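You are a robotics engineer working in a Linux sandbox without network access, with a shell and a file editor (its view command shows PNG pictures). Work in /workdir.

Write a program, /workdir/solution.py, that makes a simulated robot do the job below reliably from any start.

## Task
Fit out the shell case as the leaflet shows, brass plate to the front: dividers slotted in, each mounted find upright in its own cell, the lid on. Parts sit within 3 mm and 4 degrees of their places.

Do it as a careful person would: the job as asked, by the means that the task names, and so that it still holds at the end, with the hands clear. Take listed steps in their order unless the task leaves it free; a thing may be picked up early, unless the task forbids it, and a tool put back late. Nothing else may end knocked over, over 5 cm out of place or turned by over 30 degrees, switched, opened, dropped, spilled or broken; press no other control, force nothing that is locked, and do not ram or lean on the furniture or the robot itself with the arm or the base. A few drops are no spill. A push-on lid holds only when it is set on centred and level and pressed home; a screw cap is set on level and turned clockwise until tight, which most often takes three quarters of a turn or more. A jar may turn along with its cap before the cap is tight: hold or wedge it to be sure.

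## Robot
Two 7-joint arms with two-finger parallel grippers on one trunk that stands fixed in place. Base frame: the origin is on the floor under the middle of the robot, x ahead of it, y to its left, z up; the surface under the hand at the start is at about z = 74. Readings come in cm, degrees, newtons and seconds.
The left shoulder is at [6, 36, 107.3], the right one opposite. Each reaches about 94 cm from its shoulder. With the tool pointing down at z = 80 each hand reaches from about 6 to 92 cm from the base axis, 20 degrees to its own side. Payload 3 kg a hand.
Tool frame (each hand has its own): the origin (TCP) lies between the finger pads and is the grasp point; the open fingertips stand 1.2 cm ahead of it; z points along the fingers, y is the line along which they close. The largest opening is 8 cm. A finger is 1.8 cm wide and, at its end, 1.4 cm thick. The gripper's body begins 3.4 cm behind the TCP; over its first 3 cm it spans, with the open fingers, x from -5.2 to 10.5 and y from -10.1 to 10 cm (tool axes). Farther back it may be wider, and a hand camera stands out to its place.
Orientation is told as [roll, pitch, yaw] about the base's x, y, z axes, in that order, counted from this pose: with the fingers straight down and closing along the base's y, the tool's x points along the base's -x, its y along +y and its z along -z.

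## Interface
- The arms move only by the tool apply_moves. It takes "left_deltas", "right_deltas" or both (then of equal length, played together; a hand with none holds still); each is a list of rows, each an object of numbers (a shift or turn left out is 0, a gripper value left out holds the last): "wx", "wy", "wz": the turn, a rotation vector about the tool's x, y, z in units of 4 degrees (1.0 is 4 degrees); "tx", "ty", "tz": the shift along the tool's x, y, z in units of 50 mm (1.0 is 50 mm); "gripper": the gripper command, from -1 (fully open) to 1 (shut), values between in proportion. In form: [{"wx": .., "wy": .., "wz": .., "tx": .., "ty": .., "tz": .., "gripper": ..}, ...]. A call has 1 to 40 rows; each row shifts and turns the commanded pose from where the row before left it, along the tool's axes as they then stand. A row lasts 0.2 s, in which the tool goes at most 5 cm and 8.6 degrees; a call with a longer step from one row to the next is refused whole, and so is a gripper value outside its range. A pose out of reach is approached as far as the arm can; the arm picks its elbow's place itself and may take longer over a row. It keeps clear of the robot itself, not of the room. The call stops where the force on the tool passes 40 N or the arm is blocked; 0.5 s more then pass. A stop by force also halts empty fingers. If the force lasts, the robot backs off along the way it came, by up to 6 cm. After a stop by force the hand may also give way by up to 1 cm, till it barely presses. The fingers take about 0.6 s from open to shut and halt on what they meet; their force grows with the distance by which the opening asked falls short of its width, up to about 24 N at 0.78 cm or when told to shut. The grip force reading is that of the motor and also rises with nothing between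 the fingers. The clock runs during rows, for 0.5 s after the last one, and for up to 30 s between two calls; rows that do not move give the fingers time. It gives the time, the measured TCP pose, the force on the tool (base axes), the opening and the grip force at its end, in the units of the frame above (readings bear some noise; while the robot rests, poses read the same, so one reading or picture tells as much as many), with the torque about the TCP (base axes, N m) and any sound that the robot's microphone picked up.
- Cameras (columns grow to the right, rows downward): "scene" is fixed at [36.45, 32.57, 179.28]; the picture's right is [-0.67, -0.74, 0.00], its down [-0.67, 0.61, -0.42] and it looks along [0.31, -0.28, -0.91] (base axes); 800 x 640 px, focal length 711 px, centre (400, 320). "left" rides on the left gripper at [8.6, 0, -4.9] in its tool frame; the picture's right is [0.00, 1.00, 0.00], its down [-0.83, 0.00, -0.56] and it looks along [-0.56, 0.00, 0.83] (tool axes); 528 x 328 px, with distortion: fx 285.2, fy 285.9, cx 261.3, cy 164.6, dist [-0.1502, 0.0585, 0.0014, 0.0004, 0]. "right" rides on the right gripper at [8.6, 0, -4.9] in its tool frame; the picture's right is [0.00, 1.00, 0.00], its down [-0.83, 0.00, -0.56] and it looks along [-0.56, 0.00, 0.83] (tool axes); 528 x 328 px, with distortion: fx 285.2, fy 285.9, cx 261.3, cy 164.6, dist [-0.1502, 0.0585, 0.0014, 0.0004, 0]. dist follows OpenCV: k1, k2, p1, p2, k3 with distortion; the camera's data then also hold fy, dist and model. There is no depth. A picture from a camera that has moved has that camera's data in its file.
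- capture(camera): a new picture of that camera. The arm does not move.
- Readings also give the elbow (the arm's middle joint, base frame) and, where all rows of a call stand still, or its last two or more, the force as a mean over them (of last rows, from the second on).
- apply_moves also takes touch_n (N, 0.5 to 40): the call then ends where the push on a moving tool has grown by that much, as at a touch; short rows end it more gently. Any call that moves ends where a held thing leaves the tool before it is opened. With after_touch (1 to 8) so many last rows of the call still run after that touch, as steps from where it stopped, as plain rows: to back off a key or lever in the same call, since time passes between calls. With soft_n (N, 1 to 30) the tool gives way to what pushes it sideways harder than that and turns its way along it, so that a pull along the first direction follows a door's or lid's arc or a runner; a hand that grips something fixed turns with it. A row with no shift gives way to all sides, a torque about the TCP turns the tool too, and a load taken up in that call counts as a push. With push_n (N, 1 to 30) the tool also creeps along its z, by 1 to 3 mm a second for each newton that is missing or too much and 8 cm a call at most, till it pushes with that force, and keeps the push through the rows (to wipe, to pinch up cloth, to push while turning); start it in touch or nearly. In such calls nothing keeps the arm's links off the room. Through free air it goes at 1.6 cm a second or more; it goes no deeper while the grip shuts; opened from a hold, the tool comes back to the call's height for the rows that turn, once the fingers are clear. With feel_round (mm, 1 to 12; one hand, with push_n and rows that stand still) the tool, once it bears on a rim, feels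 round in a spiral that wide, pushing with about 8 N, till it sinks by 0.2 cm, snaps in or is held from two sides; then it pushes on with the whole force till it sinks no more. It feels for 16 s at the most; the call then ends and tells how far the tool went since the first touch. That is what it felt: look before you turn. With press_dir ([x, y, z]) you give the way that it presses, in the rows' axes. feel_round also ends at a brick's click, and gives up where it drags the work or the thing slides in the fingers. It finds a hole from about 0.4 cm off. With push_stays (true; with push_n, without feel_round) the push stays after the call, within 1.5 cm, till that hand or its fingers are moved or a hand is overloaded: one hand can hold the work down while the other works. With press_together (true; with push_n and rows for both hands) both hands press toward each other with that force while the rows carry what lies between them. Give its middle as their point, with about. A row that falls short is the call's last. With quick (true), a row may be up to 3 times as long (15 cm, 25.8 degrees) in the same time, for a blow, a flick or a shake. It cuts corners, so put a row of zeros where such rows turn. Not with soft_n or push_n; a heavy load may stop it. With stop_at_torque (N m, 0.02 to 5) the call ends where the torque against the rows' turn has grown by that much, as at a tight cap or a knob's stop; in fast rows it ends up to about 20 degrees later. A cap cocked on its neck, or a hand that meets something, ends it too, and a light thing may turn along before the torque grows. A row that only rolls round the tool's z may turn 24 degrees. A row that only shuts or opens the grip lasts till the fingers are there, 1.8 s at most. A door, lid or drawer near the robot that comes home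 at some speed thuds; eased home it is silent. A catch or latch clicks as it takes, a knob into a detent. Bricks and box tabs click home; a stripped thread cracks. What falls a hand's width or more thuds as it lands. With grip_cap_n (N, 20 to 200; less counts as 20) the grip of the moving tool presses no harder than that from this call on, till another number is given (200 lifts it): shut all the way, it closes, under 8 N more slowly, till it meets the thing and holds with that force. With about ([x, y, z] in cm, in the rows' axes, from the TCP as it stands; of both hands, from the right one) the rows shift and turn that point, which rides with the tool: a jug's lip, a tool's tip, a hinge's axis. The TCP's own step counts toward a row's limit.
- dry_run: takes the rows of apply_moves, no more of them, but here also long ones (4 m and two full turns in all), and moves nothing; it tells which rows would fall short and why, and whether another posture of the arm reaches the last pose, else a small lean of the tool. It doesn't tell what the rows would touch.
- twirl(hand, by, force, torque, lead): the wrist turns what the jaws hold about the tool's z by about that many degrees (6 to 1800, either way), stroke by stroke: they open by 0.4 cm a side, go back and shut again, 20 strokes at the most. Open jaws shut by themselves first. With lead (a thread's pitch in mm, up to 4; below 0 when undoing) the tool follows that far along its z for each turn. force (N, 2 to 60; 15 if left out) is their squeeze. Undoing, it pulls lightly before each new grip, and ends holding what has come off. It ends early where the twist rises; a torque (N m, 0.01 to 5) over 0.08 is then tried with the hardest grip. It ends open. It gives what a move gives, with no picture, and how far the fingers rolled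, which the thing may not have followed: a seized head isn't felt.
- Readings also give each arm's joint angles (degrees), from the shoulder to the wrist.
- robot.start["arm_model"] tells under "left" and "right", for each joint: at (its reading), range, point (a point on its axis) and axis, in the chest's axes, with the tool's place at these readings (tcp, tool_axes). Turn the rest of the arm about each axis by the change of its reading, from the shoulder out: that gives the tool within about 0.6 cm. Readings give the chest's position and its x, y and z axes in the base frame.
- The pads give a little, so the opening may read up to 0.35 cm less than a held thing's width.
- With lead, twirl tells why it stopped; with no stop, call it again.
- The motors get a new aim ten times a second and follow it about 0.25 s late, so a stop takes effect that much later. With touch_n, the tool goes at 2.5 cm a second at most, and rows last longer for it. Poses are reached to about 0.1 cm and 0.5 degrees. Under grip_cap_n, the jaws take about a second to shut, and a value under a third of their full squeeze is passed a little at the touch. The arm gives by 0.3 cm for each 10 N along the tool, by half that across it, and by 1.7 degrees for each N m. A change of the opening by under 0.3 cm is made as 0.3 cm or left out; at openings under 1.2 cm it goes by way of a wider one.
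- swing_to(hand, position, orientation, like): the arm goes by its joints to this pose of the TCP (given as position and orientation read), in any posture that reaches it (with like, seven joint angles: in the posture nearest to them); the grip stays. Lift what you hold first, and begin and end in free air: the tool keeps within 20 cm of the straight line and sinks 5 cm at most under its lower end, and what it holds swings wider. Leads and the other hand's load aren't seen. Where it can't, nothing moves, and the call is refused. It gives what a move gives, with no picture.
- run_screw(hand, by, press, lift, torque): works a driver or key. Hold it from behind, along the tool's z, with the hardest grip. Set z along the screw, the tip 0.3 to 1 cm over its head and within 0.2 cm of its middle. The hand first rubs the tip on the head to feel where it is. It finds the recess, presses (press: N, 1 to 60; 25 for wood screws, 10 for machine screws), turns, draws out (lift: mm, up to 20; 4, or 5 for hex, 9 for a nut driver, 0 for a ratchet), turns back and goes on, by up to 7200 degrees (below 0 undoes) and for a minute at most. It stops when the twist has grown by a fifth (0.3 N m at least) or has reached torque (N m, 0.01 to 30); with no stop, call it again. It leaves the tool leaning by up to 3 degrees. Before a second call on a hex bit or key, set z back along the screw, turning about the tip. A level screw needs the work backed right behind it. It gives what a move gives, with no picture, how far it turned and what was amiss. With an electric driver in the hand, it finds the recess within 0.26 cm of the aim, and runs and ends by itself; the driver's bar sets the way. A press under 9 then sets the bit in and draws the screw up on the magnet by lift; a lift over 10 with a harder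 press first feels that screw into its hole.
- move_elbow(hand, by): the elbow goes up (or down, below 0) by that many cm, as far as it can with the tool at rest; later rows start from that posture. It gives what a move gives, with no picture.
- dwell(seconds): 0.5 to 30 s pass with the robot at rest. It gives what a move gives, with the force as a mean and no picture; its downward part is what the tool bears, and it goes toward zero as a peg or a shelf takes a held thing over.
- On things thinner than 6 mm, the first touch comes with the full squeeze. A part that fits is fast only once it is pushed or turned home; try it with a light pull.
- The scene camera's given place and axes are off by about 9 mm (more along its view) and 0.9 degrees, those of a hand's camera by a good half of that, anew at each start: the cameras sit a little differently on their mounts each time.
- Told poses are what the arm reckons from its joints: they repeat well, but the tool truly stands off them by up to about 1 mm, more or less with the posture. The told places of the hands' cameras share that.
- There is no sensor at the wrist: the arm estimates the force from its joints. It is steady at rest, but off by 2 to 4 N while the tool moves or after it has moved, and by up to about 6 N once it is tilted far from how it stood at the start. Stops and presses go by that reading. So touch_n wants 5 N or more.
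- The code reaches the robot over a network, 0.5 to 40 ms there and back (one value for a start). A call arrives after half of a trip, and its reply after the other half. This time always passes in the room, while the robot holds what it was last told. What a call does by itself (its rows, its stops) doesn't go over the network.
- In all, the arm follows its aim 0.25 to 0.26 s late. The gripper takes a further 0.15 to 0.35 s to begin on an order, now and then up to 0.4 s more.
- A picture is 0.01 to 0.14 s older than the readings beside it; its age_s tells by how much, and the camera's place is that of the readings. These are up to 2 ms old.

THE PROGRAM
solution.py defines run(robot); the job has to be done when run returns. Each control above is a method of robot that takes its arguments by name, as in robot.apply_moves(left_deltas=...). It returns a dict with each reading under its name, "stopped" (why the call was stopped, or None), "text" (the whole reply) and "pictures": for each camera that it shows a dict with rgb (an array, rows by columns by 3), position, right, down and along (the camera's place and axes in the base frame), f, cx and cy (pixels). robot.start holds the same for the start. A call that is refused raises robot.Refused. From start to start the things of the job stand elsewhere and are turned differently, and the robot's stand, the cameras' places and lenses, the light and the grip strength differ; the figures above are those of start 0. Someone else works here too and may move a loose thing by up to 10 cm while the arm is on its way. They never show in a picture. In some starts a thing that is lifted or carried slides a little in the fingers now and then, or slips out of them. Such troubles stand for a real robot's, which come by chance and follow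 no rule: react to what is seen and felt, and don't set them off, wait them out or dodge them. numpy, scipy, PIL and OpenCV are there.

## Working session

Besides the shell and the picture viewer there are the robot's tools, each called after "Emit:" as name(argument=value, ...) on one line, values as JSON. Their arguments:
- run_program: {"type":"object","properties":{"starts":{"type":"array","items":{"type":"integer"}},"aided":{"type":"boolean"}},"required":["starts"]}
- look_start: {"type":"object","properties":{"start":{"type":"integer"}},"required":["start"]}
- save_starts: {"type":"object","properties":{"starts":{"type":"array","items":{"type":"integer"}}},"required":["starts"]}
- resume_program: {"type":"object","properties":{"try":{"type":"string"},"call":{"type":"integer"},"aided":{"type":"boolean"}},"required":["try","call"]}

Start 0 reads:
time: 0.0
left_position: [51.15, 22.05, 105.35]
left_orientation: [0.0, 0.0, 0.0]
left_wrist_force: [0.0, 0.0, 0.0]
left_wrist_torque: [0.0, 0.0, 0.0]
left_finger_gap: 8.01
left_grasp_force: 0.0
left_joint angles: [10.5, -11.7, 6.5, 134.4, 1.6, 57.2, 15.9]
left_elbow: [7.39, 34.78, 139.91]
right_position: [52.01, -27.77, 103.19]
right_orientation: [0.0, 0.0, 0.0]
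right_wrist_force: [0.0, 0.0, 0.0]
right_wrist_torque: [0.0, 0.0, 0.0]
right_finger_gap: 8.01
right_grasp_force: 0.0
right_joint angles: [5.1, -11.1, 4.9, 137.2, 1.2, 53.8, 9.3]
right_elbow: [7.91, -35.09, 139.91]
chest position: [-0.01, 0.01, 107.29]
chest axes: [[1.0, 0.0, 0.0], [0.0, 1.0, 0.0], [0.0, 0.0, 1.0]]
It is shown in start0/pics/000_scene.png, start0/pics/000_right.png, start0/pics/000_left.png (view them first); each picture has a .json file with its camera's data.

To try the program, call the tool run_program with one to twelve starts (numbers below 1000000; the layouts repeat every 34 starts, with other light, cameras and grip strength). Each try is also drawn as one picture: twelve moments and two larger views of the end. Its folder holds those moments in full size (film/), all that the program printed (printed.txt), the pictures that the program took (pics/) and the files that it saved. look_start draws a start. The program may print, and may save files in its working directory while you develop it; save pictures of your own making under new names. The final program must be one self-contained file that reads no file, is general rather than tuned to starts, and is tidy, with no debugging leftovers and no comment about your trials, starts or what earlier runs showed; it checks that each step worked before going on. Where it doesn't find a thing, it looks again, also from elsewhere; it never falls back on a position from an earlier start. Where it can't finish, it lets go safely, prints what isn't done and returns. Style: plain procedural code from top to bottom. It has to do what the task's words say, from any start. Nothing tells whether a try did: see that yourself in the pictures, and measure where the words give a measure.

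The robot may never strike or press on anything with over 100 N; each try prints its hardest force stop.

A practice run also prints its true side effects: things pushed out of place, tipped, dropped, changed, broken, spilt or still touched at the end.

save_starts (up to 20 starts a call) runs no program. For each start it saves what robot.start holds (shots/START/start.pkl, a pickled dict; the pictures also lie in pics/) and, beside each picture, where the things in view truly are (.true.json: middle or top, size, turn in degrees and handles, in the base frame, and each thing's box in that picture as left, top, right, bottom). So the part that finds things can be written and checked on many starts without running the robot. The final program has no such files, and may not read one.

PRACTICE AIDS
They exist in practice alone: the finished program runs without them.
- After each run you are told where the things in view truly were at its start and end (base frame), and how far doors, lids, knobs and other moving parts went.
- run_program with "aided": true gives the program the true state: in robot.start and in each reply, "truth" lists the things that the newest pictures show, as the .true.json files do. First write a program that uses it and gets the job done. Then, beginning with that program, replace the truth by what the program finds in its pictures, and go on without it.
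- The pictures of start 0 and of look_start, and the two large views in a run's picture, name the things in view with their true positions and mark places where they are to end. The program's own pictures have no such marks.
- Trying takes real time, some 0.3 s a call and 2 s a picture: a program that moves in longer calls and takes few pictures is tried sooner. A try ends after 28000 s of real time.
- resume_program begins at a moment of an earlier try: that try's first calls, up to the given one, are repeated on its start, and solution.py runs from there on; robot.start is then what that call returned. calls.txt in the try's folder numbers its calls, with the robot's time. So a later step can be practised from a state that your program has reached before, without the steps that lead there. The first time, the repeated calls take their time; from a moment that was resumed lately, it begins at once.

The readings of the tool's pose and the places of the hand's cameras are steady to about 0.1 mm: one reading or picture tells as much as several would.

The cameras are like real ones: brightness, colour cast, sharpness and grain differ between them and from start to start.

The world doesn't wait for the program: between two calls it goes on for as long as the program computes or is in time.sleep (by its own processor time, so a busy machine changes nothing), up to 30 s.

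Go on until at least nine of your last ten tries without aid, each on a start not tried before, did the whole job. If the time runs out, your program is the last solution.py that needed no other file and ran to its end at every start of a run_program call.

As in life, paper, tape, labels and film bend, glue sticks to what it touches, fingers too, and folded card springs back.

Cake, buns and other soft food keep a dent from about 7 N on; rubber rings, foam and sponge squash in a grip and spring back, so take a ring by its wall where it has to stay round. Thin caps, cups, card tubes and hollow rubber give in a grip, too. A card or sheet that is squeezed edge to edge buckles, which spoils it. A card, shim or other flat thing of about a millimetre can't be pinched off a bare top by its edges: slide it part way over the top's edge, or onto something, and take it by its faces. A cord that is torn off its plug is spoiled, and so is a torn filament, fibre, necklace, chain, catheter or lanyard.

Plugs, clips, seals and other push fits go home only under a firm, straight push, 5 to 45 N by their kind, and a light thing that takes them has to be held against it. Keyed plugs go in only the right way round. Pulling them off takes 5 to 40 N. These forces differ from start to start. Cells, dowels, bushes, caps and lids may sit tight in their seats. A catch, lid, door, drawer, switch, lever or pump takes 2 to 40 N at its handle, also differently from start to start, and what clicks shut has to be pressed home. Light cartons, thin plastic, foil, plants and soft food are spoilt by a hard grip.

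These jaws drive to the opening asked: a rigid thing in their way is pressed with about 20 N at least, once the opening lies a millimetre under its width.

```bash
cd /workdir; ls -laR . | head -50; nproc; free -g; python3 -c "import cv2, scipy, numpy; print(cv2.__version__, scipy.__version__, numpy.__version__)"
```

```text
.:
total 16
drwxr-xr-x  4 agent agent 4096 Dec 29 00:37 .
drwxr-xr-x 22 root  root  4096 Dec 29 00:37 ..
drwxr-xr-x  2 agent agent 4096 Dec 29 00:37 pics
drwxr-xr-x  3 agent agent 4096 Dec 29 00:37 start0

./pics:
total 8
drwxr-xr-x 2 agent agent 4096 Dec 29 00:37 .
drwxr-xr-x 4 agent agent 4096 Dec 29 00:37 ..

./start0:
total 12
drwxr-xr-x 3 agent agent 4096 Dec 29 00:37 .
drwxr-xr-x 4 agent agent 4096 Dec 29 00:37 ..
drwxr-xr-x 2 agent agent 4096 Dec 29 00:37 pics

./start0/pics:
total 1304
drwxr-xr-x 2 agent agent   4096 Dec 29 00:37 .
drwxr-xr-x 3 agent agent   4096 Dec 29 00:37 ..
-rw-r--r-- 1 agent agent    273 Jan  1  1970 000_left.json
-rw-r--r-- 1 agent agent 270487 Jan  1  1970 000_left.png
-rw-r--r-- 1 agent agent    269 Jan  1  1970 000_right.json
-rw-r--r-- 1 agent agent 260524 Jan  1  1970 000_right.png
-rw-r--r-- 1 agent agent    196 Jan  1  1970 000_scene.json
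-rw-r--r-- 1 agent agent 777179 Jan  1  1970 000_scene.png
2
               total        used        free      shared  buff/cache   available
Mem:               3           0           3           0           0           3
Swap:              0           0           0
4.12.0 1.16.1 2.3.5
```

View /workdir/start0/pics/000_scene.png

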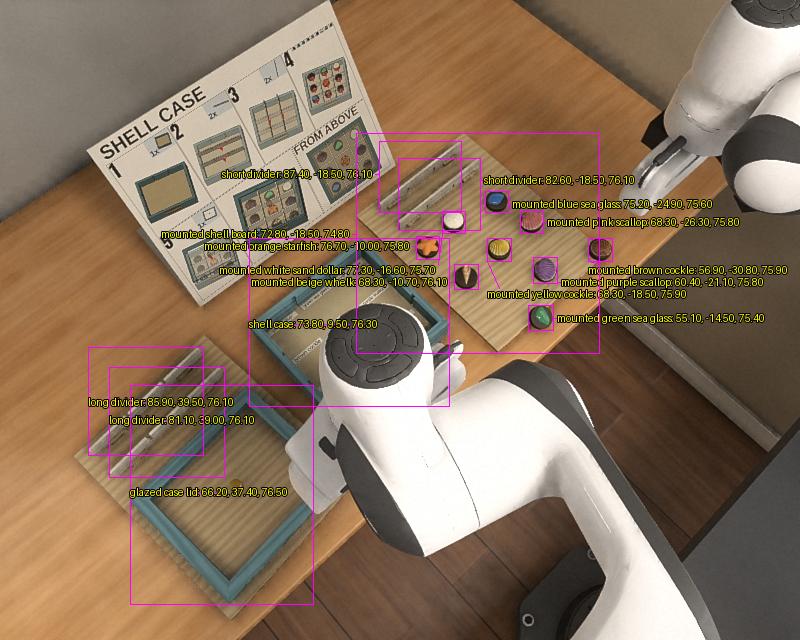

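View /workdir/start0/pics/000_left.png

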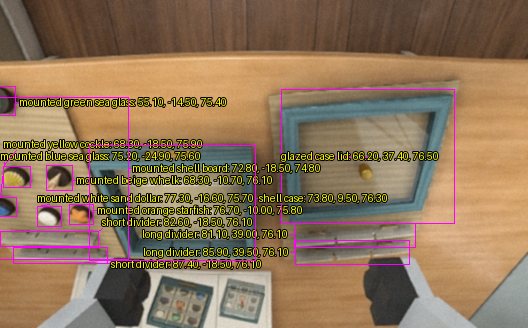

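View /workdir/start0/pics/000_right.png

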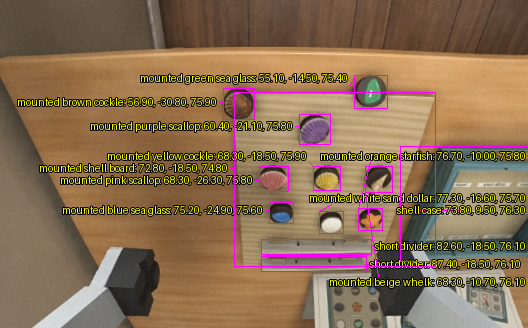

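Emit:
save_starts(starts=[0,1,2,3,4,5,6,7,8,9,10,11,12,13,14,15,16,17,18,19])

```text
shots/0: start.pkl, pics/000_scene.true.json, pics/000_right.true.json, pics/000_left.true.json
shots/1: start.pkl, pics/000_scene.true.json, pics/000_right.true.json, pics/000_left.true.json
shots/2: start.pkl, pics/000_scene.true.json, pics/000_right.true.json, pics/000_left.true.json
shots/3: start.pkl, pics/000_scene.true.json, pics/000_right.true.json, pics/000_left.true.json
shots/4: start.pkl, pics/000_scene.true.json, pics/000_right.true.json, pics/000_left.true.json
shots/5: start.pkl, pics/000_scene.true.json, pics/000_right.true.json, pics/000_left.true.json
shots/6: start.pkl, pics/000_scene.true.json, pics/000_right.true.json, pics/000_left.true.json
shots/7: start.pkl, pics/000_scene.true.json, pics/000_right.true.json, pics/000_left.true.json
shots/8: start.pkl, pics/000_scene.true.json, pics/000_right.true.json, pics/000_left.true.json
shots/9: start.pkl, pics/000_scene.true.json, pics/000_right.true.json, pics/000_left.true.json
shots/10: start.pkl, pics/000_scene.true.json, pics/000_right.true.json, pics/000_left.true.json
shots/11: start.pkl, pics/000_scene.true.json, pics/000_right.true.json, pics/000_left.true.json
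shots/12: start.pkl, pics/000_scene.true.json, pics/000_right.true.json, pics/000_left.true.json
shots/13: start.pkl, pics/000_scene.true.json, pics/000_right.true.json, pics/000_left.true.json
shots/14: start.pkl, pics/000_scene.true.json, pics/000_right.true.json, pics/000_left.true.json
shots/15: start.pkl, pics/000_scene.true.json, pics/000_right.true.json, pics/000_left.true.json
shots/16: start.pkl, pics/000_scene.true.json, pics/000_right.true.json, pics/000_left.true.json
shots/17: start.pkl, pics/000_scene.true.json, pics/000_right.true.json, pics/000_left.true.json
shots/18: start.pkl, pics/000_scene.true.json, pics/000_right.true.json, pics/000_left.true.json
shots/19: start.pkl, pics/000_scene.true.json, pics/000_right.true.json, pics/000_left.true.json
```

```bash
cd /workdir; cat start0/pics/*.json; ls -R shots | head -30; ls pics | head
```

```text
{"position": [42.49, 22.06, 110.33], "right": [-0.0014, 1.0, -0.0019], "down": [0.8272, 0.0022, 0.5619], "along": [0.5619, -0.0008, -0.8272], "f": 285.2, "cx": 261.3, "cy": 164.6, "fy": 285.9, "dist": [-0.1502, 0.0585, 0.0014, 0.0004, 0], "model": "radial", "age_s": 0.042}{"position": [43.34, -27.75, 108.11], "right": [-0.0013, 1.0, -0.002], "down": [0.827, 0.0022, 0.562], "along": [0.562, -0.0009, -0.827], "f": 285.2, "cx": 261.3, "cy": 164.6, "fy": 285.9, "dist": [-0.1502, 0.0585, 0.0014, 0.0004, 0], "model": "radial", "age_s": 0.035}{"position": [36.45, 32.57, 179.28], "right": [-0.6723, -0.7403, 0.0], "down": [-0.6733, 0.6115, -0.4157], "along": [0.3077, -0.2795, -0.9095], "f": 711.2, "cx": 400.0, "cy": 320.0, "age_s": 0.04}shots:
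0
1
10
11
12
13
14
15
16
17
18
19
2
3
4
5
6
7
8
9

shots/0:
pics
start.pkl

shots/0/pics:
000_left.json
000_left.png
000_left.true.json
```

Emit:
save_starts(starts=[20,21,22,23,24,25,26,27,28,29,30,31,32,33,34,35,36,37,38,39])

```text
shots/20: start.pkl, pics/000_scene.true.json, pics/000_right.true.json, pics/000_left.true.json
shots/21: start.pkl, pics/000_scene.true.json, pics/000_right.true.json, pics/000_left.true.json
shots/22: start.pkl, pics/000_scene.true.json, pics/000_right.true.json, pics/000_left.true.json
shots/23: start.pkl, pics/000_scene.true.json, pics/000_right.true.json, pics/000_left.true.json
shots/24: start.pkl, pics/000_scene.true.json, pics/000_right.true.json, pics/000_left.true.json
shots/25: start.pkl, pics/000_scene.true.json, pics/000_right.true.json, pics/000_left.true.json
shots/26: start.pkl, pics/000_scene.true.json, pics/000_right.true.json, pics/000_left.true.json
shots/27: start.pkl, pics/000_scene.true.json, pics/000_right.true.json, pics/000_left.true.json
shots/28: start.pkl, pics/000_scene.true.json, pics/000_right.true.json, pics/000_left.true.json
shots/29: start.pkl, pics/000_scene.true.json, pics/000_right.true.json, pics/000_left.true.json
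shots/30: start.pkl, pics/000_scene.true.json, pics/000_right.true.json, pics/000_left.true.json
shots/31: start.pkl, pics/000_scene.true.json, pics/000_right.true.json, pics/000_left.true.json
shots/32: start.pkl, pics/000_scene.true.json, pics/000_right.true.json, pics/000_left.true.json
shots/33: start.pkl, pics/000_scene.true.json, pics/000_right.true.json, pics/000_left.true.json
shots/34: start.pkl, pics/000_scene.true.json, pics/000_right.true.json, pics/000_left.true.json
shots/35: start.pkl, pics/000_scene.true.json, pics/000_right.true.json, pics/000_left.true.json
shots/36: start.pkl, pics/000_scene.true.json, pics/000_right.true.json, pics/000_left.true.json
shots/37: start.pkl, pics/000_scene.true.json, pics/000_right.true.json, pics/000_left.true.json
shots/38: start.pkl, pics/000_scene.true.json, pics/000_right.true.json, pics/000_left.true.json
shots/39: start.pkl, pics/000_scene.true.json, pics/000_right.true.json, pics/000_left.true.json
```

```bash
cd /workdir; cat shots/0/pics/000_scene.true.json; echo; python3 -c "
import pickle
d=pickle.load(open('shots/0/start.pkl','rb'))
for k,v in d.items():
    if k=='pictures':
        for c,p in v.items(): print(c,{a:(b if a!='rgb' else b.shape) for a,b in p.items()})
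    else: print(repr(k),v)
"
```

```text
{"time_s": 0.0, "things": [{"name": "long divider", "centre": [81.1, 39.0, 76.1], "size": [21.3, 0.4, 2.6], "yaw": -84.0, "tilt": 0, "foot_top_z": [74.8, 77.4], "box": [109, 367, 224, 477]}, {"name": "short divider", "centre": [82.6, -18.5, 76.1], "size": [18.9, 0.4, 2.6], "yaw": -90.0, "tilt": 0, "foot_top_z": [74.8, 77.4], "box": [398, 158, 480, 230]}, {"name": "long divider", "centre": [85.9, 39.5, 76.1], "size": [21.3, 0.4, 2.6], "yaw": -84.0, "tilt": 0, "foot_top_z": [74.8, 77.4], "box": [88, 347, 203, 455]}, {"name": "short divider", "centre": [87.4, -18.5, 76.1], "size": [18.9, 0.4, 2.6], "yaw": -90.0, "tilt": 0, "foot_top_z": [74.8, 77.4], "box": [379, 141, 461, 212]}, {"name": "mounted pink scallop", "centre": [68.3, -26.3, 75.8], "size": [4.1, 3.8, 2.1], "yaw": -90.0, "tilt": 0, "foot_top_z": [74.8, 76.9], "box": [520, 211, 543, 233]}, {"name": "mounted green sea glass", "centre": [55.1, -14.5, 75.4], "size": [3.8, 3.8, 1.7], "yaw": -27.0, "tilt": 21, "foot_top_z": [73.7, 77.1], "box": [528, 305, 553, 330]}, {"name": "mounted white sand dollar", "centre": [77.3, -16.6, 75.7], "size": [3.8, 3.8, 1.9], "yaw": 2.0, "tilt": 0, "foot_top_z": [74.8, 76.7], "box": [442, 211, 465, 233]}, {"name": "mounted brown cockle", "centre": [56.9, -30.8, 75.9], "size": [3.8, 3.8, 2.2], "yaw": 47.0, "tilt": 0, "foot_top_z": [74.8, 77.0], "box": [588, 238, 612, 261]}, {"name": "mounted orange starfish", "centre": [76.7, -10.0, 75.8], "size": [3.8, 3.8, 2.1], "yaw": -107.0, "tilt": 0, "foot_top_z": [74.8, 76.9], "box": [416, 236, 439, 259]}, {"name": "mounted purple scallop", "centre": [60.4, -21.1, 75.8], "size": [4.1, 3.8, 2.1], "yaw": -44.0, "tilt": 0, "foot_top_z": [74.8, 76.9], "box": [533, 257, 557, 283]}, {"name": "mounted blue sea glass",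 "centre": [75.2, -24.9, 75.6], "size": [3.8, 3.8, 1.7], "yaw": -112.0, "tilt": 0, "foot_top_z": [74.8, 76.5], "box": [485, 191, 508, 212]}, {"name": "mounted beige whelk", "centre": [68.3, -10.7, 76.1], "size": [3.8, 3.8, 2.6], "yaw": -44.0, "tilt": 0, "foot_top_z": [74.8, 77.4], "box": [454, 264, 478, 289]}, {"name": "mounted yellow cockle", "centre": [68.3, -18.5, 75.9], "size": [3.8, 3.8, 2.2], "yaw": -113.0, "tilt": 0, "foot_top_z": [74.8, 77.0], "box": [487, 238, 511, 261]}, {"name": "glazed case lid", "centre": [66.2, 37.4, 76.5], "size": [23.0, 20.6, 3.4], "yaw": -84.0, "tilt": 0, "foot_top_z": [74.8, 78.2], "box": [130, 385, 313, 604]}, {"name": "mounted shell board", "centre": [72.8, -18.5, 74.8], "size": [26.0, 34.0, 1.7], "yaw": -90.0, "tilt": 0, "foot_top_z": [74.0, 75.7], "box": [356, 133, 599, 353]}, {"name": "shell case", "centre": [73.8, 9.5, 76.3], "size": [23.0, 20.6, 4.6], "yaw": -90.0, "tilt": 0, "foot_top_z": [74.0, 78.6], "box": [249, 238, 449, 406]}]}
'stopped' None
'text' time: 0.0
left_position: [51.15, 22.05, 105.35]
left_orientation: [0.0, 0.0, 0.0]
left_wrist_force: [0.0, 0.0, 0.0]
left_wrist_torque: [0.0, 0.0, 0.0]
left_finger_gap: 8.01
left_grasp_force: 0.0
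left_joint angles: [10.5, -11.7, 6.5, 134.4, 1.6, 57.2, 15.9]
left_elbow: [7.39, 34.78, 139.91]
right_position: [52.01, -27.77, 103.19]
right_orientation: [0.0, 0.0, 0.0]
right_wrist_force: [0.0, 0.0, 0.0]
right_wrist_torque: [0.0, 0.0, 0.0]
right_finger_gap: 8.01
right_grasp_force: 0.0
right_joint angles: [5.1, -11.1, 4.9, 137.2, 1.2, 53.8, 9.3]
right_elbow: [7.91, -35.09, 139.91]
chest position: [-0.01, 0.01, 107.29]
chest axes: [[1.0, 0.0, 0.0], [0.0, 1.0, 0.0], [0.0, 0.0, 1.0]]
'time' 0.0
'left_position' [51.15, 22.05, 105.35]
'left_orientation' [0.0, 0.0, 0.0]
'left_wrist_force' [0.0, 0.0, 0.0]
'left_wrist_torque' [0.0, 0.0, 0.0]
'left_finger_gap' 8.01
'left_grasp_force' 0.0
'left_joint angles' [10.5, -11.7, 6.5, 134.4, 1.6, 57.2, 15.9]
'left_elbow' [7.39, 34.78, 139.91]
'right_position' [52.01, -27.77, 103.19]
'right_orientation' [0.0, 0.0, 0.0]
'right_wrist_force' [0.0, 0.0, 0.0]
'right_wrist_torque' [0.0, 0.0, 0.0]
'right_finger_gap' 8.01
'right_grasp_force' 0.0
'right_joint angles' [5.1, -11.1, 4.9, 137.2, 1.2, 53.8, 9.3]
'right_elbow' [7.91, -35.09, 139.91]
'chest position' [-0.01, 0.01, 107.29]
'chest axes' [[1.0, 0.0, 0.0], [0.0, 1.0, 0.0], [0.0, 0.0, 1.0]]
scene {'position': array([ 36.45,  32.57, 179.28]), 'right': array([-0.6723, -0.7403,  0.    ]), 'down': array([-0.6733,  0.6115, -0.4157]), 'along': array([ 0.3077, -0.2795, -0.9095]), 'f': 711.2, 'cx': 400.0, 'cy': 320.0, 'age_s': 0.04, 'rgb': (640, 800, 3)}
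right {'position': array([ 43.34, -27.75, 108.11]), 'right': array([-0.0013,  1.    , -0.002 ]), 'down': array([0.827 , 0.0022, 0.562 ]), 'along': array([ 0.562 , -0.0009, -0.827 ]), 'f': 285.2, 'cx': 261.3, 'cy': 164.6, 'fy': 285.9, 'dist': array([-0.1502,  0.0585,  0.0014,  0.0004,  0.    ]), 'model': 'radial', 'age_s': 0.035, 'rgb': (328, 528, 3)}
left {'position': array([ 42.49,  22.06, 110.33]), 'right': array([-0.0014,  1.    , -0.0019]), 'down': array([0.8272, 0.0022, 0.5619]), 'along': array([ 5.619e-01, -8.000e-04, -8.272e-01]), 'f': 285.2, 'cx': 261.3, 'cy': 164.6, 'fy': 285.9, 'dist': array([-0.1502,  0.0585,  0.0014,  0.0004,  0.    ]), 'model': 'radial', 'age_s': 0.042, 'rgb': (328, 528, 3)}
'arm_model' {'left': {'at': [10.47, -11.73, 6.46, 134.44, 1.56, 57.23, 15.95], 'range': [[-164.0, 164.0], [-99.0, 99.0], [-164.0, 164.0], [6.0, 174.0], [-164.0, 164.0], [-33.0, 179.0], [-209.0, 119.0]], 'point': [[6.0, 36.0, 0.0], [6.0, 36.0, 0.0], [-0.32, 37.17, 30.94], [7.41, 34.8, 32.61], [42.68, 24.48, 18.75], [42.68, 24.48, 18.75], [51.14, 22.06, 8.05]], 'axis': [[0.0, 0.0, -1.0], [0.1818, 0.9833, 0.0], [0.1999, -0.0369, -0.9791], [0.289, 0.9571, 0.0229], [-0.8084, 0.2312, 0.5414], [0.2749, 0.9615, -0.0001], [0.0002, 0.0, 1.0]], 'slides': [False, False, False, False, False, False, False], 'tcp': [51.14, 22.06, -1.95], 'tool_axes': [[-1.0, 0.0001, 0.0002], [0.0001, 1.0, 0.0], [-0.0002, 0.0, -1.0]]}, 'right': {'at': [5.12, -11.06, 4.93, 137.19, 1.15, 53.85, 9.28], 'range': [[-164.0, 164.0], [-99.0, 99.0], [-164.0, 164.0], [6.0, 174.0], [-164.0, 164.0], [-33.0, 179.0], [-209.0, 119.0]], 'point': [[6.0, -36.0, 0.0], [6.0, -36.0, 0.0], [-0.04, -36.54, 31.01], [7.93, -35.12, 32.59], [43.31, -29.17, 16.59], [43.31, -29.17, 16.59], [51.99, -27.76, 5.89]], 'axis': [[0.0, 0.0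, 1.0], [-0.0893, 0.996, 0.0], [-0.191, -0.0171, 0.9814], [-0.1729, 0.9848, -0.0165], [0.7968, 0.13, -0.5901], [-0.1612, 0.9869, -0.0003], [-0.0002, -0.0003, -1.0]], 'slides': [False, False, False, False, False, False, False], 'tcp': [51.99, -27.76, -4.11], 'tool_axes': [[-1.0, 0.0, 0.0002], [0.0, 1.0, -0.0003], [-0.0002, -0.0003, -1.0]]}}
```

```bash
cd /workdir; mkdir -p v; python3 -c "
import cv2
im=cv2.imread('shots/0/pics/000_scene.png')
cv2.imwrite('v/a.png',cv2.resize(im[0:320,70:400],None,fx=4,fy=4,interpolation=cv2.INTER_CUBIC))
cv2.imwrite('v/b.png',cv2.resize(im[110:640,60:630],None,fx=2.4,fy=2.4,interpolation=cv2.INTER_CUBIC))
"
python3 -c "
import json
for s in range(40):
    t=json.load(open(f'shots/{s}/pics/000_scene.true.json'))['things']
    print(s)
    for x in t:
        if 'mounted' in x['name'] and 'board' not in x['name']: continue
        print('   ',x['name'],x['centre'],x['size'],x['yaw'],x['tilt'],x['foot_top_z'])
" | head -150
```

```text
0
    long divider [81.1, 39.0, 76.1] [21.3, 0.4, 2.6] -84.0 0 [74.8, 77.4]
    short divider [82.6, -18.5, 76.1] [18.9, 0.4, 2.6] -90.0 0 [74.8, 77.4]
    long divider [85.9, 39.5, 76.1] [21.3, 0.4, 2.6] -84.0 0 [74.8, 77.4]
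    short divider [87.4, -18.5, 76.1] [18.9, 0.4, 2.6] -90.0 0 [74.8, 77.4]
    glazed case lid [66.2, 37.4, 76.5] [23.0, 20.6, 3.4] -84.0 0 [74.8, 78.2]
    mounted shell board [72.8, -18.5, 74.8] [26.0, 34.0, 1.7] -90.0 0 [74.0, 75.7]
    shell case [73.8, 9.5, 76.3] [23.0, 20.6, 4.6] -90.0 0 [74.0, 78.6]
1
    long divider [85.4, 34.3, 76.1] [21.3, 0.4, 2.6] -86.0 0 [74.8, 77.4]
    short divider [86.7, -25.4, 76.1] [18.9, 0.4, 2.6] -93.0 0 [74.8, 77.4]
    long divider [90.2, 34.6, 76.1] [21.3, 0.4, 2.6] -86.0 0 [74.8, 77.4]
    short divider [91.5, -25.7, 76.1] [18.9, 0.4, 2.6] -93.0 0 [74.8, 77.4]
    glazed case lid [70.5, 33.3, 76.5] [23.0, 20.6, 3.4] -86.0 0 [74.8, 78.2]
    mounted shell board [76.9, -24.9, 74.8] [26.0, 34.0, 1.7] -93.0 0 [74.0, 75.7]
2
    long divider [81.0, 44.9, 76.1] [21.3, 0.4, 2.6] -85.0 0 [74.8, 77.4]
    short divider [82.6, -13.5, 76.1] [18.9, 0.4, 2.6] -90.0 0 [74.8, 77.4]
    long divider [85.8, 45.3, 76.1] [21.3, 0.4, 2.6] -85.0 0 [74.8, 77.4]
    short divider [87.4, -13.5, 76.1] [18.9, 0.4, 2.6] -90.0 0 [74.8, 77.4]
    glazed case lid [66.1, 43.5, 76.5] [23.0, 20.6, 3.4] -85.0 0 [74.8, 78.2]
    shell case [73.8, 14.5, 76.3] [23.0, 20.6, 4.6] -90.0 0 [74.0, 78.6]
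    case lid board [71.2, 44.0, 74.8] [26.0, 34.0, 1.7] -85.0 0 [74.0, 75.7]
3
    long divider [81.7, 22.8, 76.1] [21.3, 0.4, 2.6] -87.0 0 [74.8, 77.4]
    short divider [82.6, -33.5, 76.1] [18.9, 0.4, 2.6] -90.0 0 [74.8, 77.4]
    long divider [86.5, 23.1, 76.1] [21.3, 0.4, 2.6] -87.0 0 [74.8, 77.4]
    short divider [87.4, -33.5, 76.1] [18.9, 0.4, 2.6] -90.0 0 [74.8, 77.4]
    glazed case lid [66.7, 22.0, 76.5] [23.0, 20.6, 3.4] -87.0 0 [74.8, 78.2]
    case lid board [71.9, 22.3, 74.8] [26.0, 34.0, 1.7] -87.0 0 [74.0, 75.7]
    shell case [73.8, -5.5, 76.3] [23.0, 20.6, 4.6] -90.0 0 [74.0, 78.6]
4
    long divider [80.6, 35.2, 76.1] [21.3, 0.4, 2.6] -90.0 0 [74.8, 77.4]
    short divider [82.6, -23.5, 76.1] [18.9, 0.4, 2.6] -90.0 0 [74.8, 77.4]
    long divider [85.4, 35.2, 76.1] [21.3, 0.4, 2.6] -90.0 0 [74.8, 77.4]
    short divider [87.4, -23.5, 76.1] [18.9, 0.4, 2.6] -90.0 0 [74.8, 77.4]
    glazed case lid [65.8, 32.1, 76.5] [23.0, 20.6, 3.4] -7.0 0 [74.8, 78.2]
    mounted shell board [72.8, -23.5, 74.8] [26.0, 34.0, 1.7] -90.0 0 [74.0, 75.7]
    shell case [73.8, 4.5, 76.3] [23.0, 20.6, 4.6] -90.0 0 [74.0, 78.6]
5
    long divider [81.7, 31.4, 76.1] [21.3, 0.4, 2.6] -91.0 0 [74.8, 77.4]
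    short divider [82.6, -23.5, 76.1] [18.9, 0.4, 2.6] -90.0 0 [74.8, 77.4]
    long divider [86.5, 31.3, 76.1] [21.3, 0.4, 2.6] -91.0 0 [74.8, 77.4]
    short divider [87.4, -23.5, 76.1] [18.9, 0.4, 2.6] -90.0 0 [74.8, 77.4]
    glazed case lid [66.7, 31.5, 76.5] [23.0, 20.6, 3.4] -91.0 0 [74.8, 78.2]
    shell case [73.8, 4.5, 76.3] [23.0, 20.6, 4.6] -90.0 0 [74.0, 78.6]
    case lid board [71.9, 31.5, 74.8] [26.0, 34.0, 1.7] -91.0 0 [74.0, 75.7]
6
    long divider [81.2, 34.8, 76.1] [21.3, 0.4, 2.6] -91.0 0 [74.8, 77.4]
    short divider [82.6, -23.5, 76.1] [18.9, 0.4, 2.6] -90.0 0 [74.8, 77.4]
    long divider [86.0, 34.7, 76.1] [21.3, 0.4, 2.6] -91.0 0 [74.8, 77.4]
    short divider [87.4, -23.5, 76.1] [18.9, 0.4, 2.6] -90.0 0 [74.8, 77.4]
    glazed case lid [66.2, 35.1, 76.5] [23.0, 20.6, 3.4] -91.0 0 [74.8, 78.2]
    mounted shell board [72.8, -23.5, 74.8] [26.0, 34.0, 1.7] -90.0 0 [74.0, 75.7]
    case lid board [71.4, 35.0, 74.8] [26.0, 34.0, 1.7] -91.0 0 [74.0, 75.7]
7
    long divider [81.0, 34.0, 76.1] [21.3, 0.4, 2.6] -90.0 0 [74.8, 77.4]
    short divider [81.0, -23.9, 76.1] [18.9, 0.4, 2.6] -94.0 0 [74.8, 77.4]
    long divider [85.8, 34.0, 76.1] [21.3, 0.4, 2.6] -90.0 0 [74.8, 77.4]
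    short divider [85.7, -24.2, 76.1] [18.9, 0.4, 2.6] -94.0 0 [74.8, 77.4]
    glazed case lid [66.6, 30.8, 76.5] [23.0, 20.6, 3.4] -86.0 0 [74.8, 78.2]
    mounted shell board [71.2, -23.3, 74.8] [26.0, 34.0, 1.7] -94.0 0 [74.0, 75.7]
    shell case [73.8, 4.5, 76.3] [23.0, 20.6, 4.6] -90.0 0 [74.0, 78.6]
8
    long divider [81.6, 33.3, 76.1] [21.3, 0.4, 2.6] -93.0 0 [74.8, 77.4]
    short divider [82.6, -23.5, 76.1] [18.9, 0.4, 2.6] -90.0 0 [74.8, 77.4]
    long divider [86.4, 33.1, 76.1] [21.3, 0.4, 2.6] -93.0 0 [74.8, 77.4]
    short divider [87.4, -23.5, 76.1] [18.9, 0.4, 2.6] -90.0 0 [74.8, 77.4]
    glazed case lid [66.6, 34.1, 76.5] [23.0, 20.6, 3.4] -93.0 0 [74.8, 78.2]
    shell case [73.8, 4.5, 76.3] [23.0, 20.6, 4.6] -90.0 0 [74.0, 78.6]
    case lid board [71.8, 33.8, 74.8] [26.0, 34.0, 1.7] -93.0 0 [74.0, 75.7]
9
    long divider [81.7, 27.1, 76.1] [21.3, 0.4, 2.6] -93.0 0 [74.8, 77.4]
    short divider [82.6, -28.5, 76.1] [18.9, 0.4, 2.6] -90.0 0 [74.8, 77.4]
    long divider [86.5, 26.8, 76.1] [21.3, 0.4, 2.6] -93.0 0 [74.8, 77.4]
    short divider [87.4, -28.5, 76.1] [18.9, 0.4, 2.6] -90.0 0 [74.8, 77.4]
    glazed case lid [65.3, 27.9, 76.5] [23.0, 20.6, 3.4] 178.0 0 [74.8, 78.2]
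    shell case [73.8, -0.5, 76.3] [23.0, 20.6, 4.6] -90.0 0 [74.0, 78.6]
    mounted shell board [72.8, -28.5, 74.8] [26.0, 34.0, 1.7] -90.0 0 [74.0, 75.7]
10
    long divider [81.2, 30.3, 76.1] [21.3, 0.4, 2.6] -91.0 0 [74.8, 77.4]
    short divider [82.6, -28.5, 76.1] [18.9, 0.4, 2.6] -90.0 0 [74.8, 77.4]
    long divider [86.0, 30.2, 76.1] [21.3, 0.4, 2.6] -91.0 0 [74.8, 77.4]
    short divider [87.4, -28.5, 76.1] [18.9, 0.4, 2.6] -90.0 0 [74.8, 77.4]
    glazed case lid [66.2, 30.5, 76.5] [23.0, 20.6, 3.4] -91.0 0 [74.8, 78.2]
    shell case [73.8, -0.5, 76.3] [23.0, 20.6, 4.6] -90.0 0 [74.0, 78.6]
    case lid board [71.4, 30.4, 74.8] [26.0, 34.0, 1.7] -91.0 0 [74.0, 75.7]
11
    long divider [81.5, 28.2, 76.1] [21.3, 0.4, 2.6] -87.0 0 [74.8, 77.4]
    short divider [82.6, -28.5, 76.1] [18.9, 0.4, 2.6] -90.0 0 [74.8, 77.4]
    long divider [86.3, 28.5, 76.1] [21.3, 0.4, 2.6] -87.0 0 [74.8, 77.4]
    short divider [87.4, -28.5, 76.1] [18.9, 0.4, 2.6] -90.0 0 [74.8, 77.4]
    glazed case lid [66.5, 25.3, 76.5] [23.0, 20.6, 3.4] 168.0 0 [74.8, 78.2]
    mounted shell board [72.8, -28.5, 74.8] [26.0, 34.0, 1.7] -90.0 0 [74.0, 75.7]
12
    long divider [86.1, 34.6, 76.1] [21.3, 0.4, 2.6] -92.0 0 [74.8, 77.4]
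    short divider [87.6, -23.5, 76.1] [18.9, 0.4, 2.6] -90.0 0 [74.8, 77.4]
    long divider [90.9, 34.4, 76.1] [21.3, 0.4, 2.6] -92.0 0 [74.8, 77.4]
    short divider [92.4, -23.5, 76.1] [18.9, 0.4, 2.6] -90.0 0 [74.8, 77.4]
    glazed case lid [71.1, 35.2, 76.5] [23.0, 20.6, 3.4] -92.0 0 [74.8, 78.2]
    mounted shell board [77.8, -23.5, 74.8] [26.0, 34.0, 1.7] -90.0 0 [74.0, 75.7]
    shell case [78.8, 4.5, 76.3] [23.0, 20.6, 4.6] -90.0 0 [74.0, 78.6]
13
    long divider [80.0, 31.0, 76.1] [21.3, 0.4, 2.6] -92.0 0 [74.8, 77.4]
    short divider [82.6, -23.5, 76.1] [18.9, 0.4, 2.6] -90.0 0 [74.8, 77.4]
    long divider [84.8, 30.9, 76.1] [21.3, 0.4, 2.6] -92.0 0 [74.8, 77.4]
    short divider [87.4, -23.5, 76.1] [18.9, 0.4, 2.6] -90.0 0 [74.8, 77.4]
    glazed case lid [65.0, 31.5, 76.5] [23.0, 20.6, 3.4] -92.0 0 [74.8, 78.2]
    case lid board [70.2, 31.3, 74.8] [26.0, 34.0, 1.7] -92.0 0 [74.0, 75.7]
    shell case [73.8, 4.5, 76.3] [23.0, 20.6, 4.6] -90.0 0 [74.0, 78.6]
14
    long divider [81.4, 29.7, 76.1] [21.3, 0.4, 2.6] -86.0 0 [74.8, 77.4]
    short divider [82.6, -28.5, 76.1] [18.9, 0.4, 2.6] -90.0 0 [74.8, 77.4]
    long divider [86.1, 30.1, 76.1] [21.3, 0.4, 2.6] -86.0 0 [74.8, 77.4]
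    short divider [87.4, -28.5, 76.1] [18.9, 0.4, 2.6] -90.0 0 [74.8, 77.4]
    glazed case lid [64.9, 28.1, 76.5] [23.0, 20.6, 3.4] -92.0 0 [74.8, 78.2]
    case lid board [71.6, 29.0, 74.8] [26.0, 34.0, 1.7] -86.0 0 [74.0, 75.7]
    shell case [73.8, -0.5, 76.3] [23.0, 20.6, 4.6] -90.0 0 [74.0, 78.6]
15
    long divider [81.7, 44.7, 76.1] [21.3, 0.4, 2.6] -89.0 0 [74.8, 77.4]
    short divider [82.6, -13.5, 76.1] [18.9, 0.4, 2.6] -90.0 0 [74.8, 77.4]
    long divider [86.5, 44.8, 76.1] [21.3, 0.4, 2.6] -89.0 0 [74.8, 77.4]
    short divider [87.4, -13.5, 76.1] [18.9, 0.4, 2.6] -90.0 0 [74.8, 77.4]
    glazed case lid [66.7, 44.6, 76.5] [23.0, 20.6, 3.4] -89.0 0 [74.8, 78.2]
    shell case [73.8, 14.5, 76.3] [23.0, 20.6, 4.6] -90.0 0 [74.0, 78.6]
    mounted shell board [72.8, -13.5, 74.8] [26.0, 34.0, 1.7] -90.0 0 [74.0, 75.7]
16
    long divider [82.4, 34.2, 76.1] [21.3, 0.4, 2.6] -91.0 0 [74.8, 77.4]
    short divider [82.6, -23.5, 76.1] [18.9, 0.4, 2.6] -90.0 0 [74.8, 77.4]
    long divider [87.2, 34.1, 76.1] [21.3, 0.4, 2.6] -91.0 0 [74.8, 77.4]
    short divider [87.4, -23.5, 76.1] [18.9, 0.4, 2.6] -90.0 0 [74.8, 77.4]
    glazed case lid [67.1, 32.2, 76.5] [23.0, 20.6, 3.4] -16.0 0 [74.8, 78.2]
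    mounted shell board [72.8, -23.5, 74.8] [26.0, 34.0, 1.7] -90.0 0 [74.0, 75.7]
    shell case [73.8, 4.5, 76.3] [23.0, 20.6, 4.6] -90.0 0 [74.0, 78.6]
17
    long divider [81.2, 32.3, 76.1] [21.3, 0.4, 2.6] -88.0 0 [74.8, 77.4]
    short divider [81.9, -22.9, 76.1] [18.9, 0.4, 2.6] -87.0 0 [74.8, 77.4]
    long divider [86.0, 32.5, 76.1] [21.3, 0.4, 2.6] -88.0 0 [74.8, 77.4]
    short divider [86.7, -22.7, 76.1] [18.9, 0.4, 2.6] -87.0 0 [74.8, 77.4]
    glazed case lid [66.2, 31.7, 76.5] [23.0, 20.6, 3.4] -88.0 0 [74.8, 78.2]
    shell case [73.8, 4.5, 76.3] [23.0, 20.6, 4.6] -90.0 0 [74.0, 78.6]
    case lid board [71.4, 31.9, 74.8] [26.0, 34.0, 1.7] -88.0 0 [74.0, 75.7]
18
    long divider [81.4, 37.6, 76.1] [21.3, 0.4, 2.6] -92.0 0 [74.8, 77.4]
    short divider [82.6, -18.5, 76.1] [18.9, 0.4, 2.6] -90.0 0 [74.8, 77.4]
    long divider [86.2, 37.4, 76.1] [21.3, 0.4, 2.6] -92.0 0 [74.8, 77.4]
    short divider [87.4, -18.5, 76.1] [18.9, 0.4, 2.6] -90.0 0 [74.8, 77.4]
    glazed case lid [65.8, 34.8, 76.5] [23.0, 20.6, 3.4] -4.0 0 [74.8, 78.2]
    mounted shell board [72.8, -18.5, 74.8] [26.0, 34.0, 1.7] -90.0 0 [74.0, 75.7]
    shell case [73.8, 9.5, 76.3] [23.0, 20.6, 4.6] -90.0 0 [74.0, 78.6]Exception ignored on flushing sys.stdout:
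BrokenPipeError: [Errno 32] Broken pipe
```

View /workdir/v/a.png

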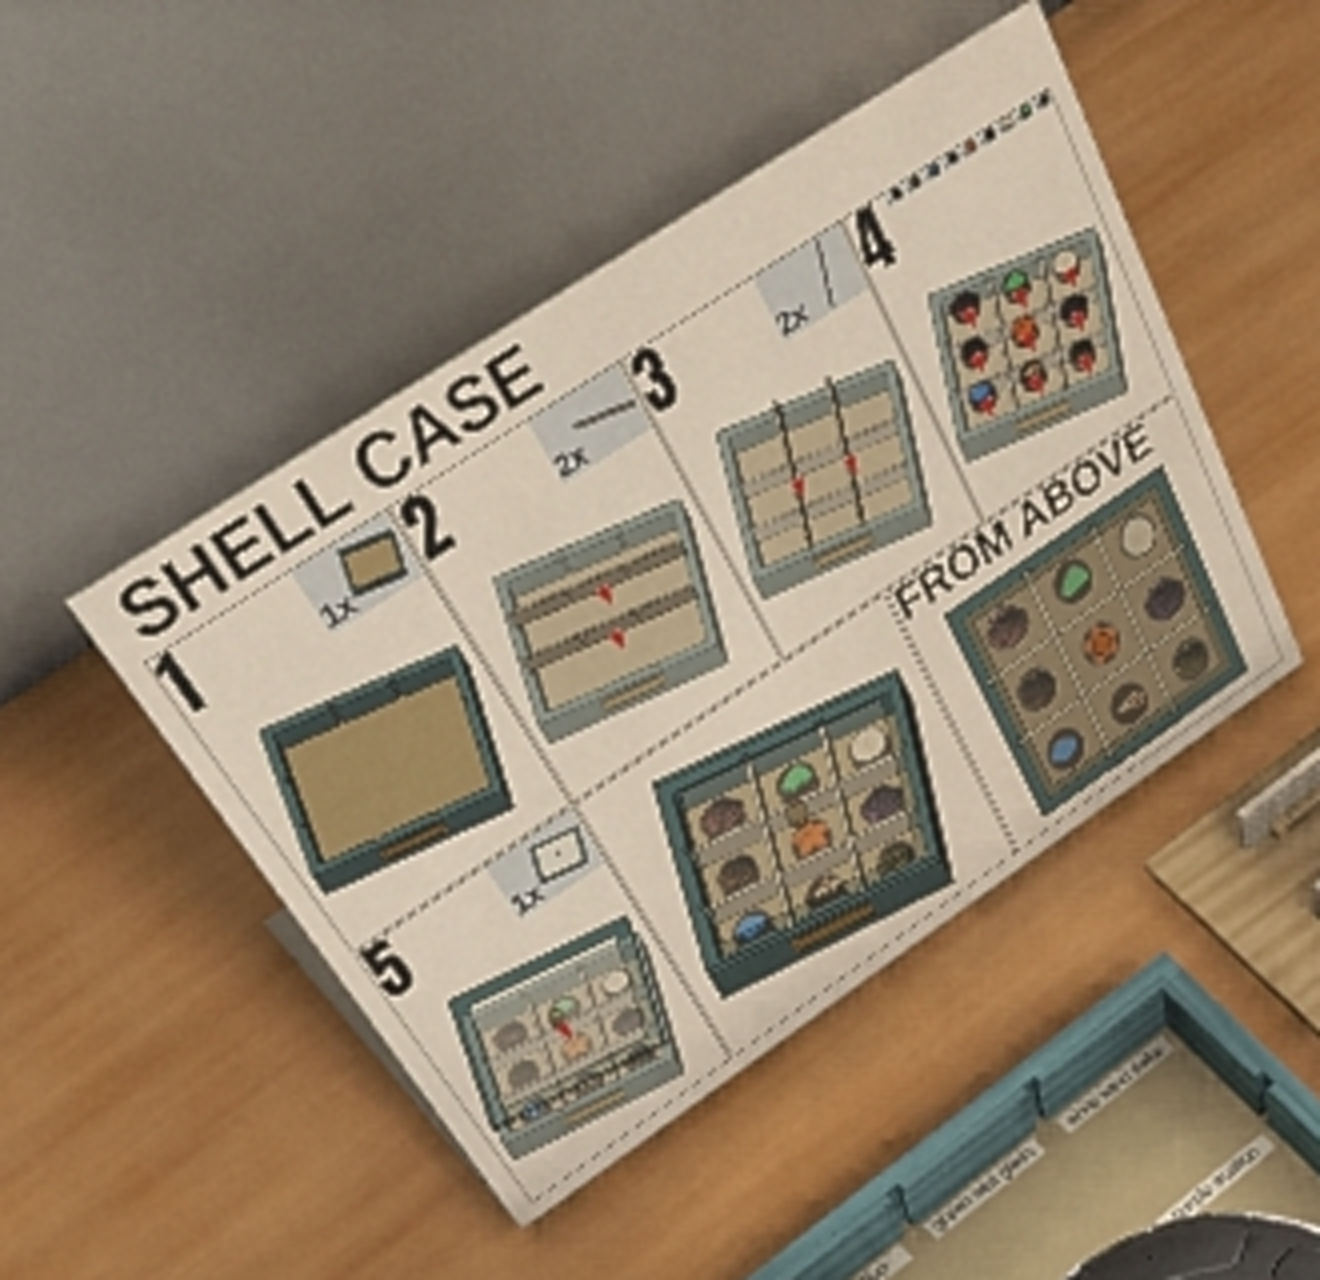

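View /workdir/v/b.png

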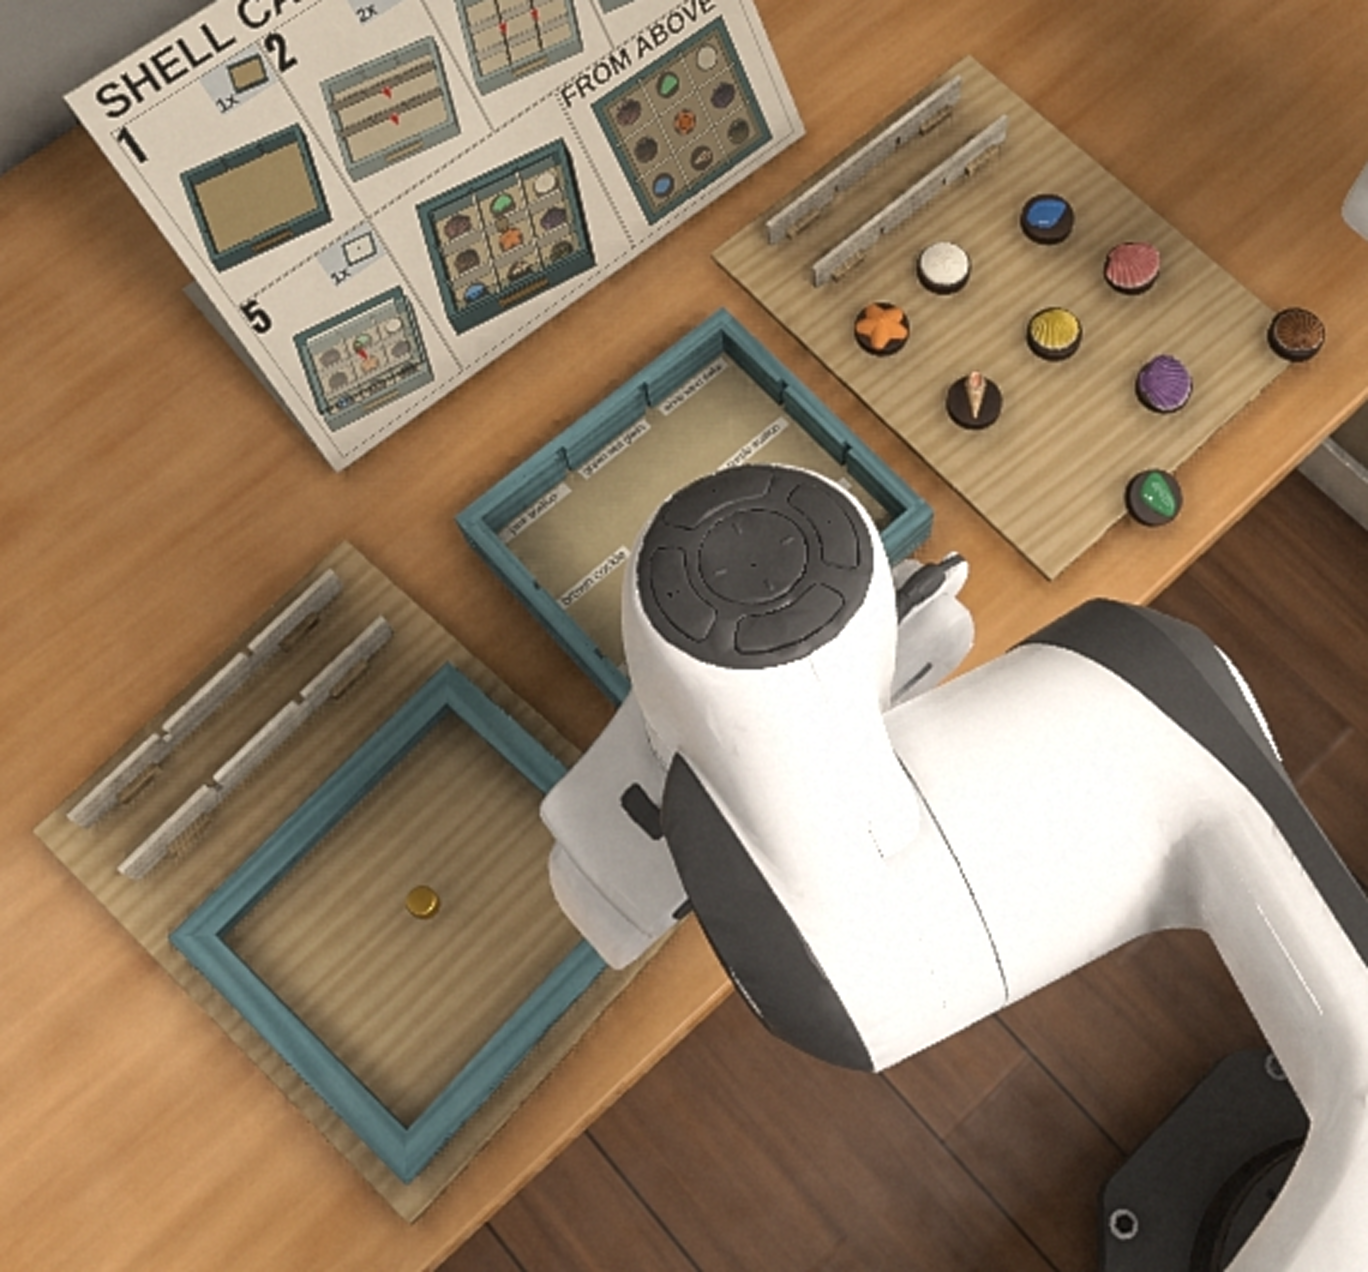

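```bash
cd /workdir; python3 -c "
import cv2,numpy as np
for k in range(4):
    ims=[]
    for s in range(k*9,k*9+9):
        im=cv2.imread(f'shots/{s}/pics/000_scene.png')
        im=cv2.resize(im,None,fx=0.8,fy=0.8,interpolation=cv2.INTER_AREA)
        cv2.putText(im,str(s),(10,30),0,1,(0,0,255),2)
        ims.append(im)
    cv2.imwrite(f'v/m{k}.png',np.vstack([np.hstack(ims[i*3:i*3+3]) for i in range(3)]))
"
```

```text
(no output)
```

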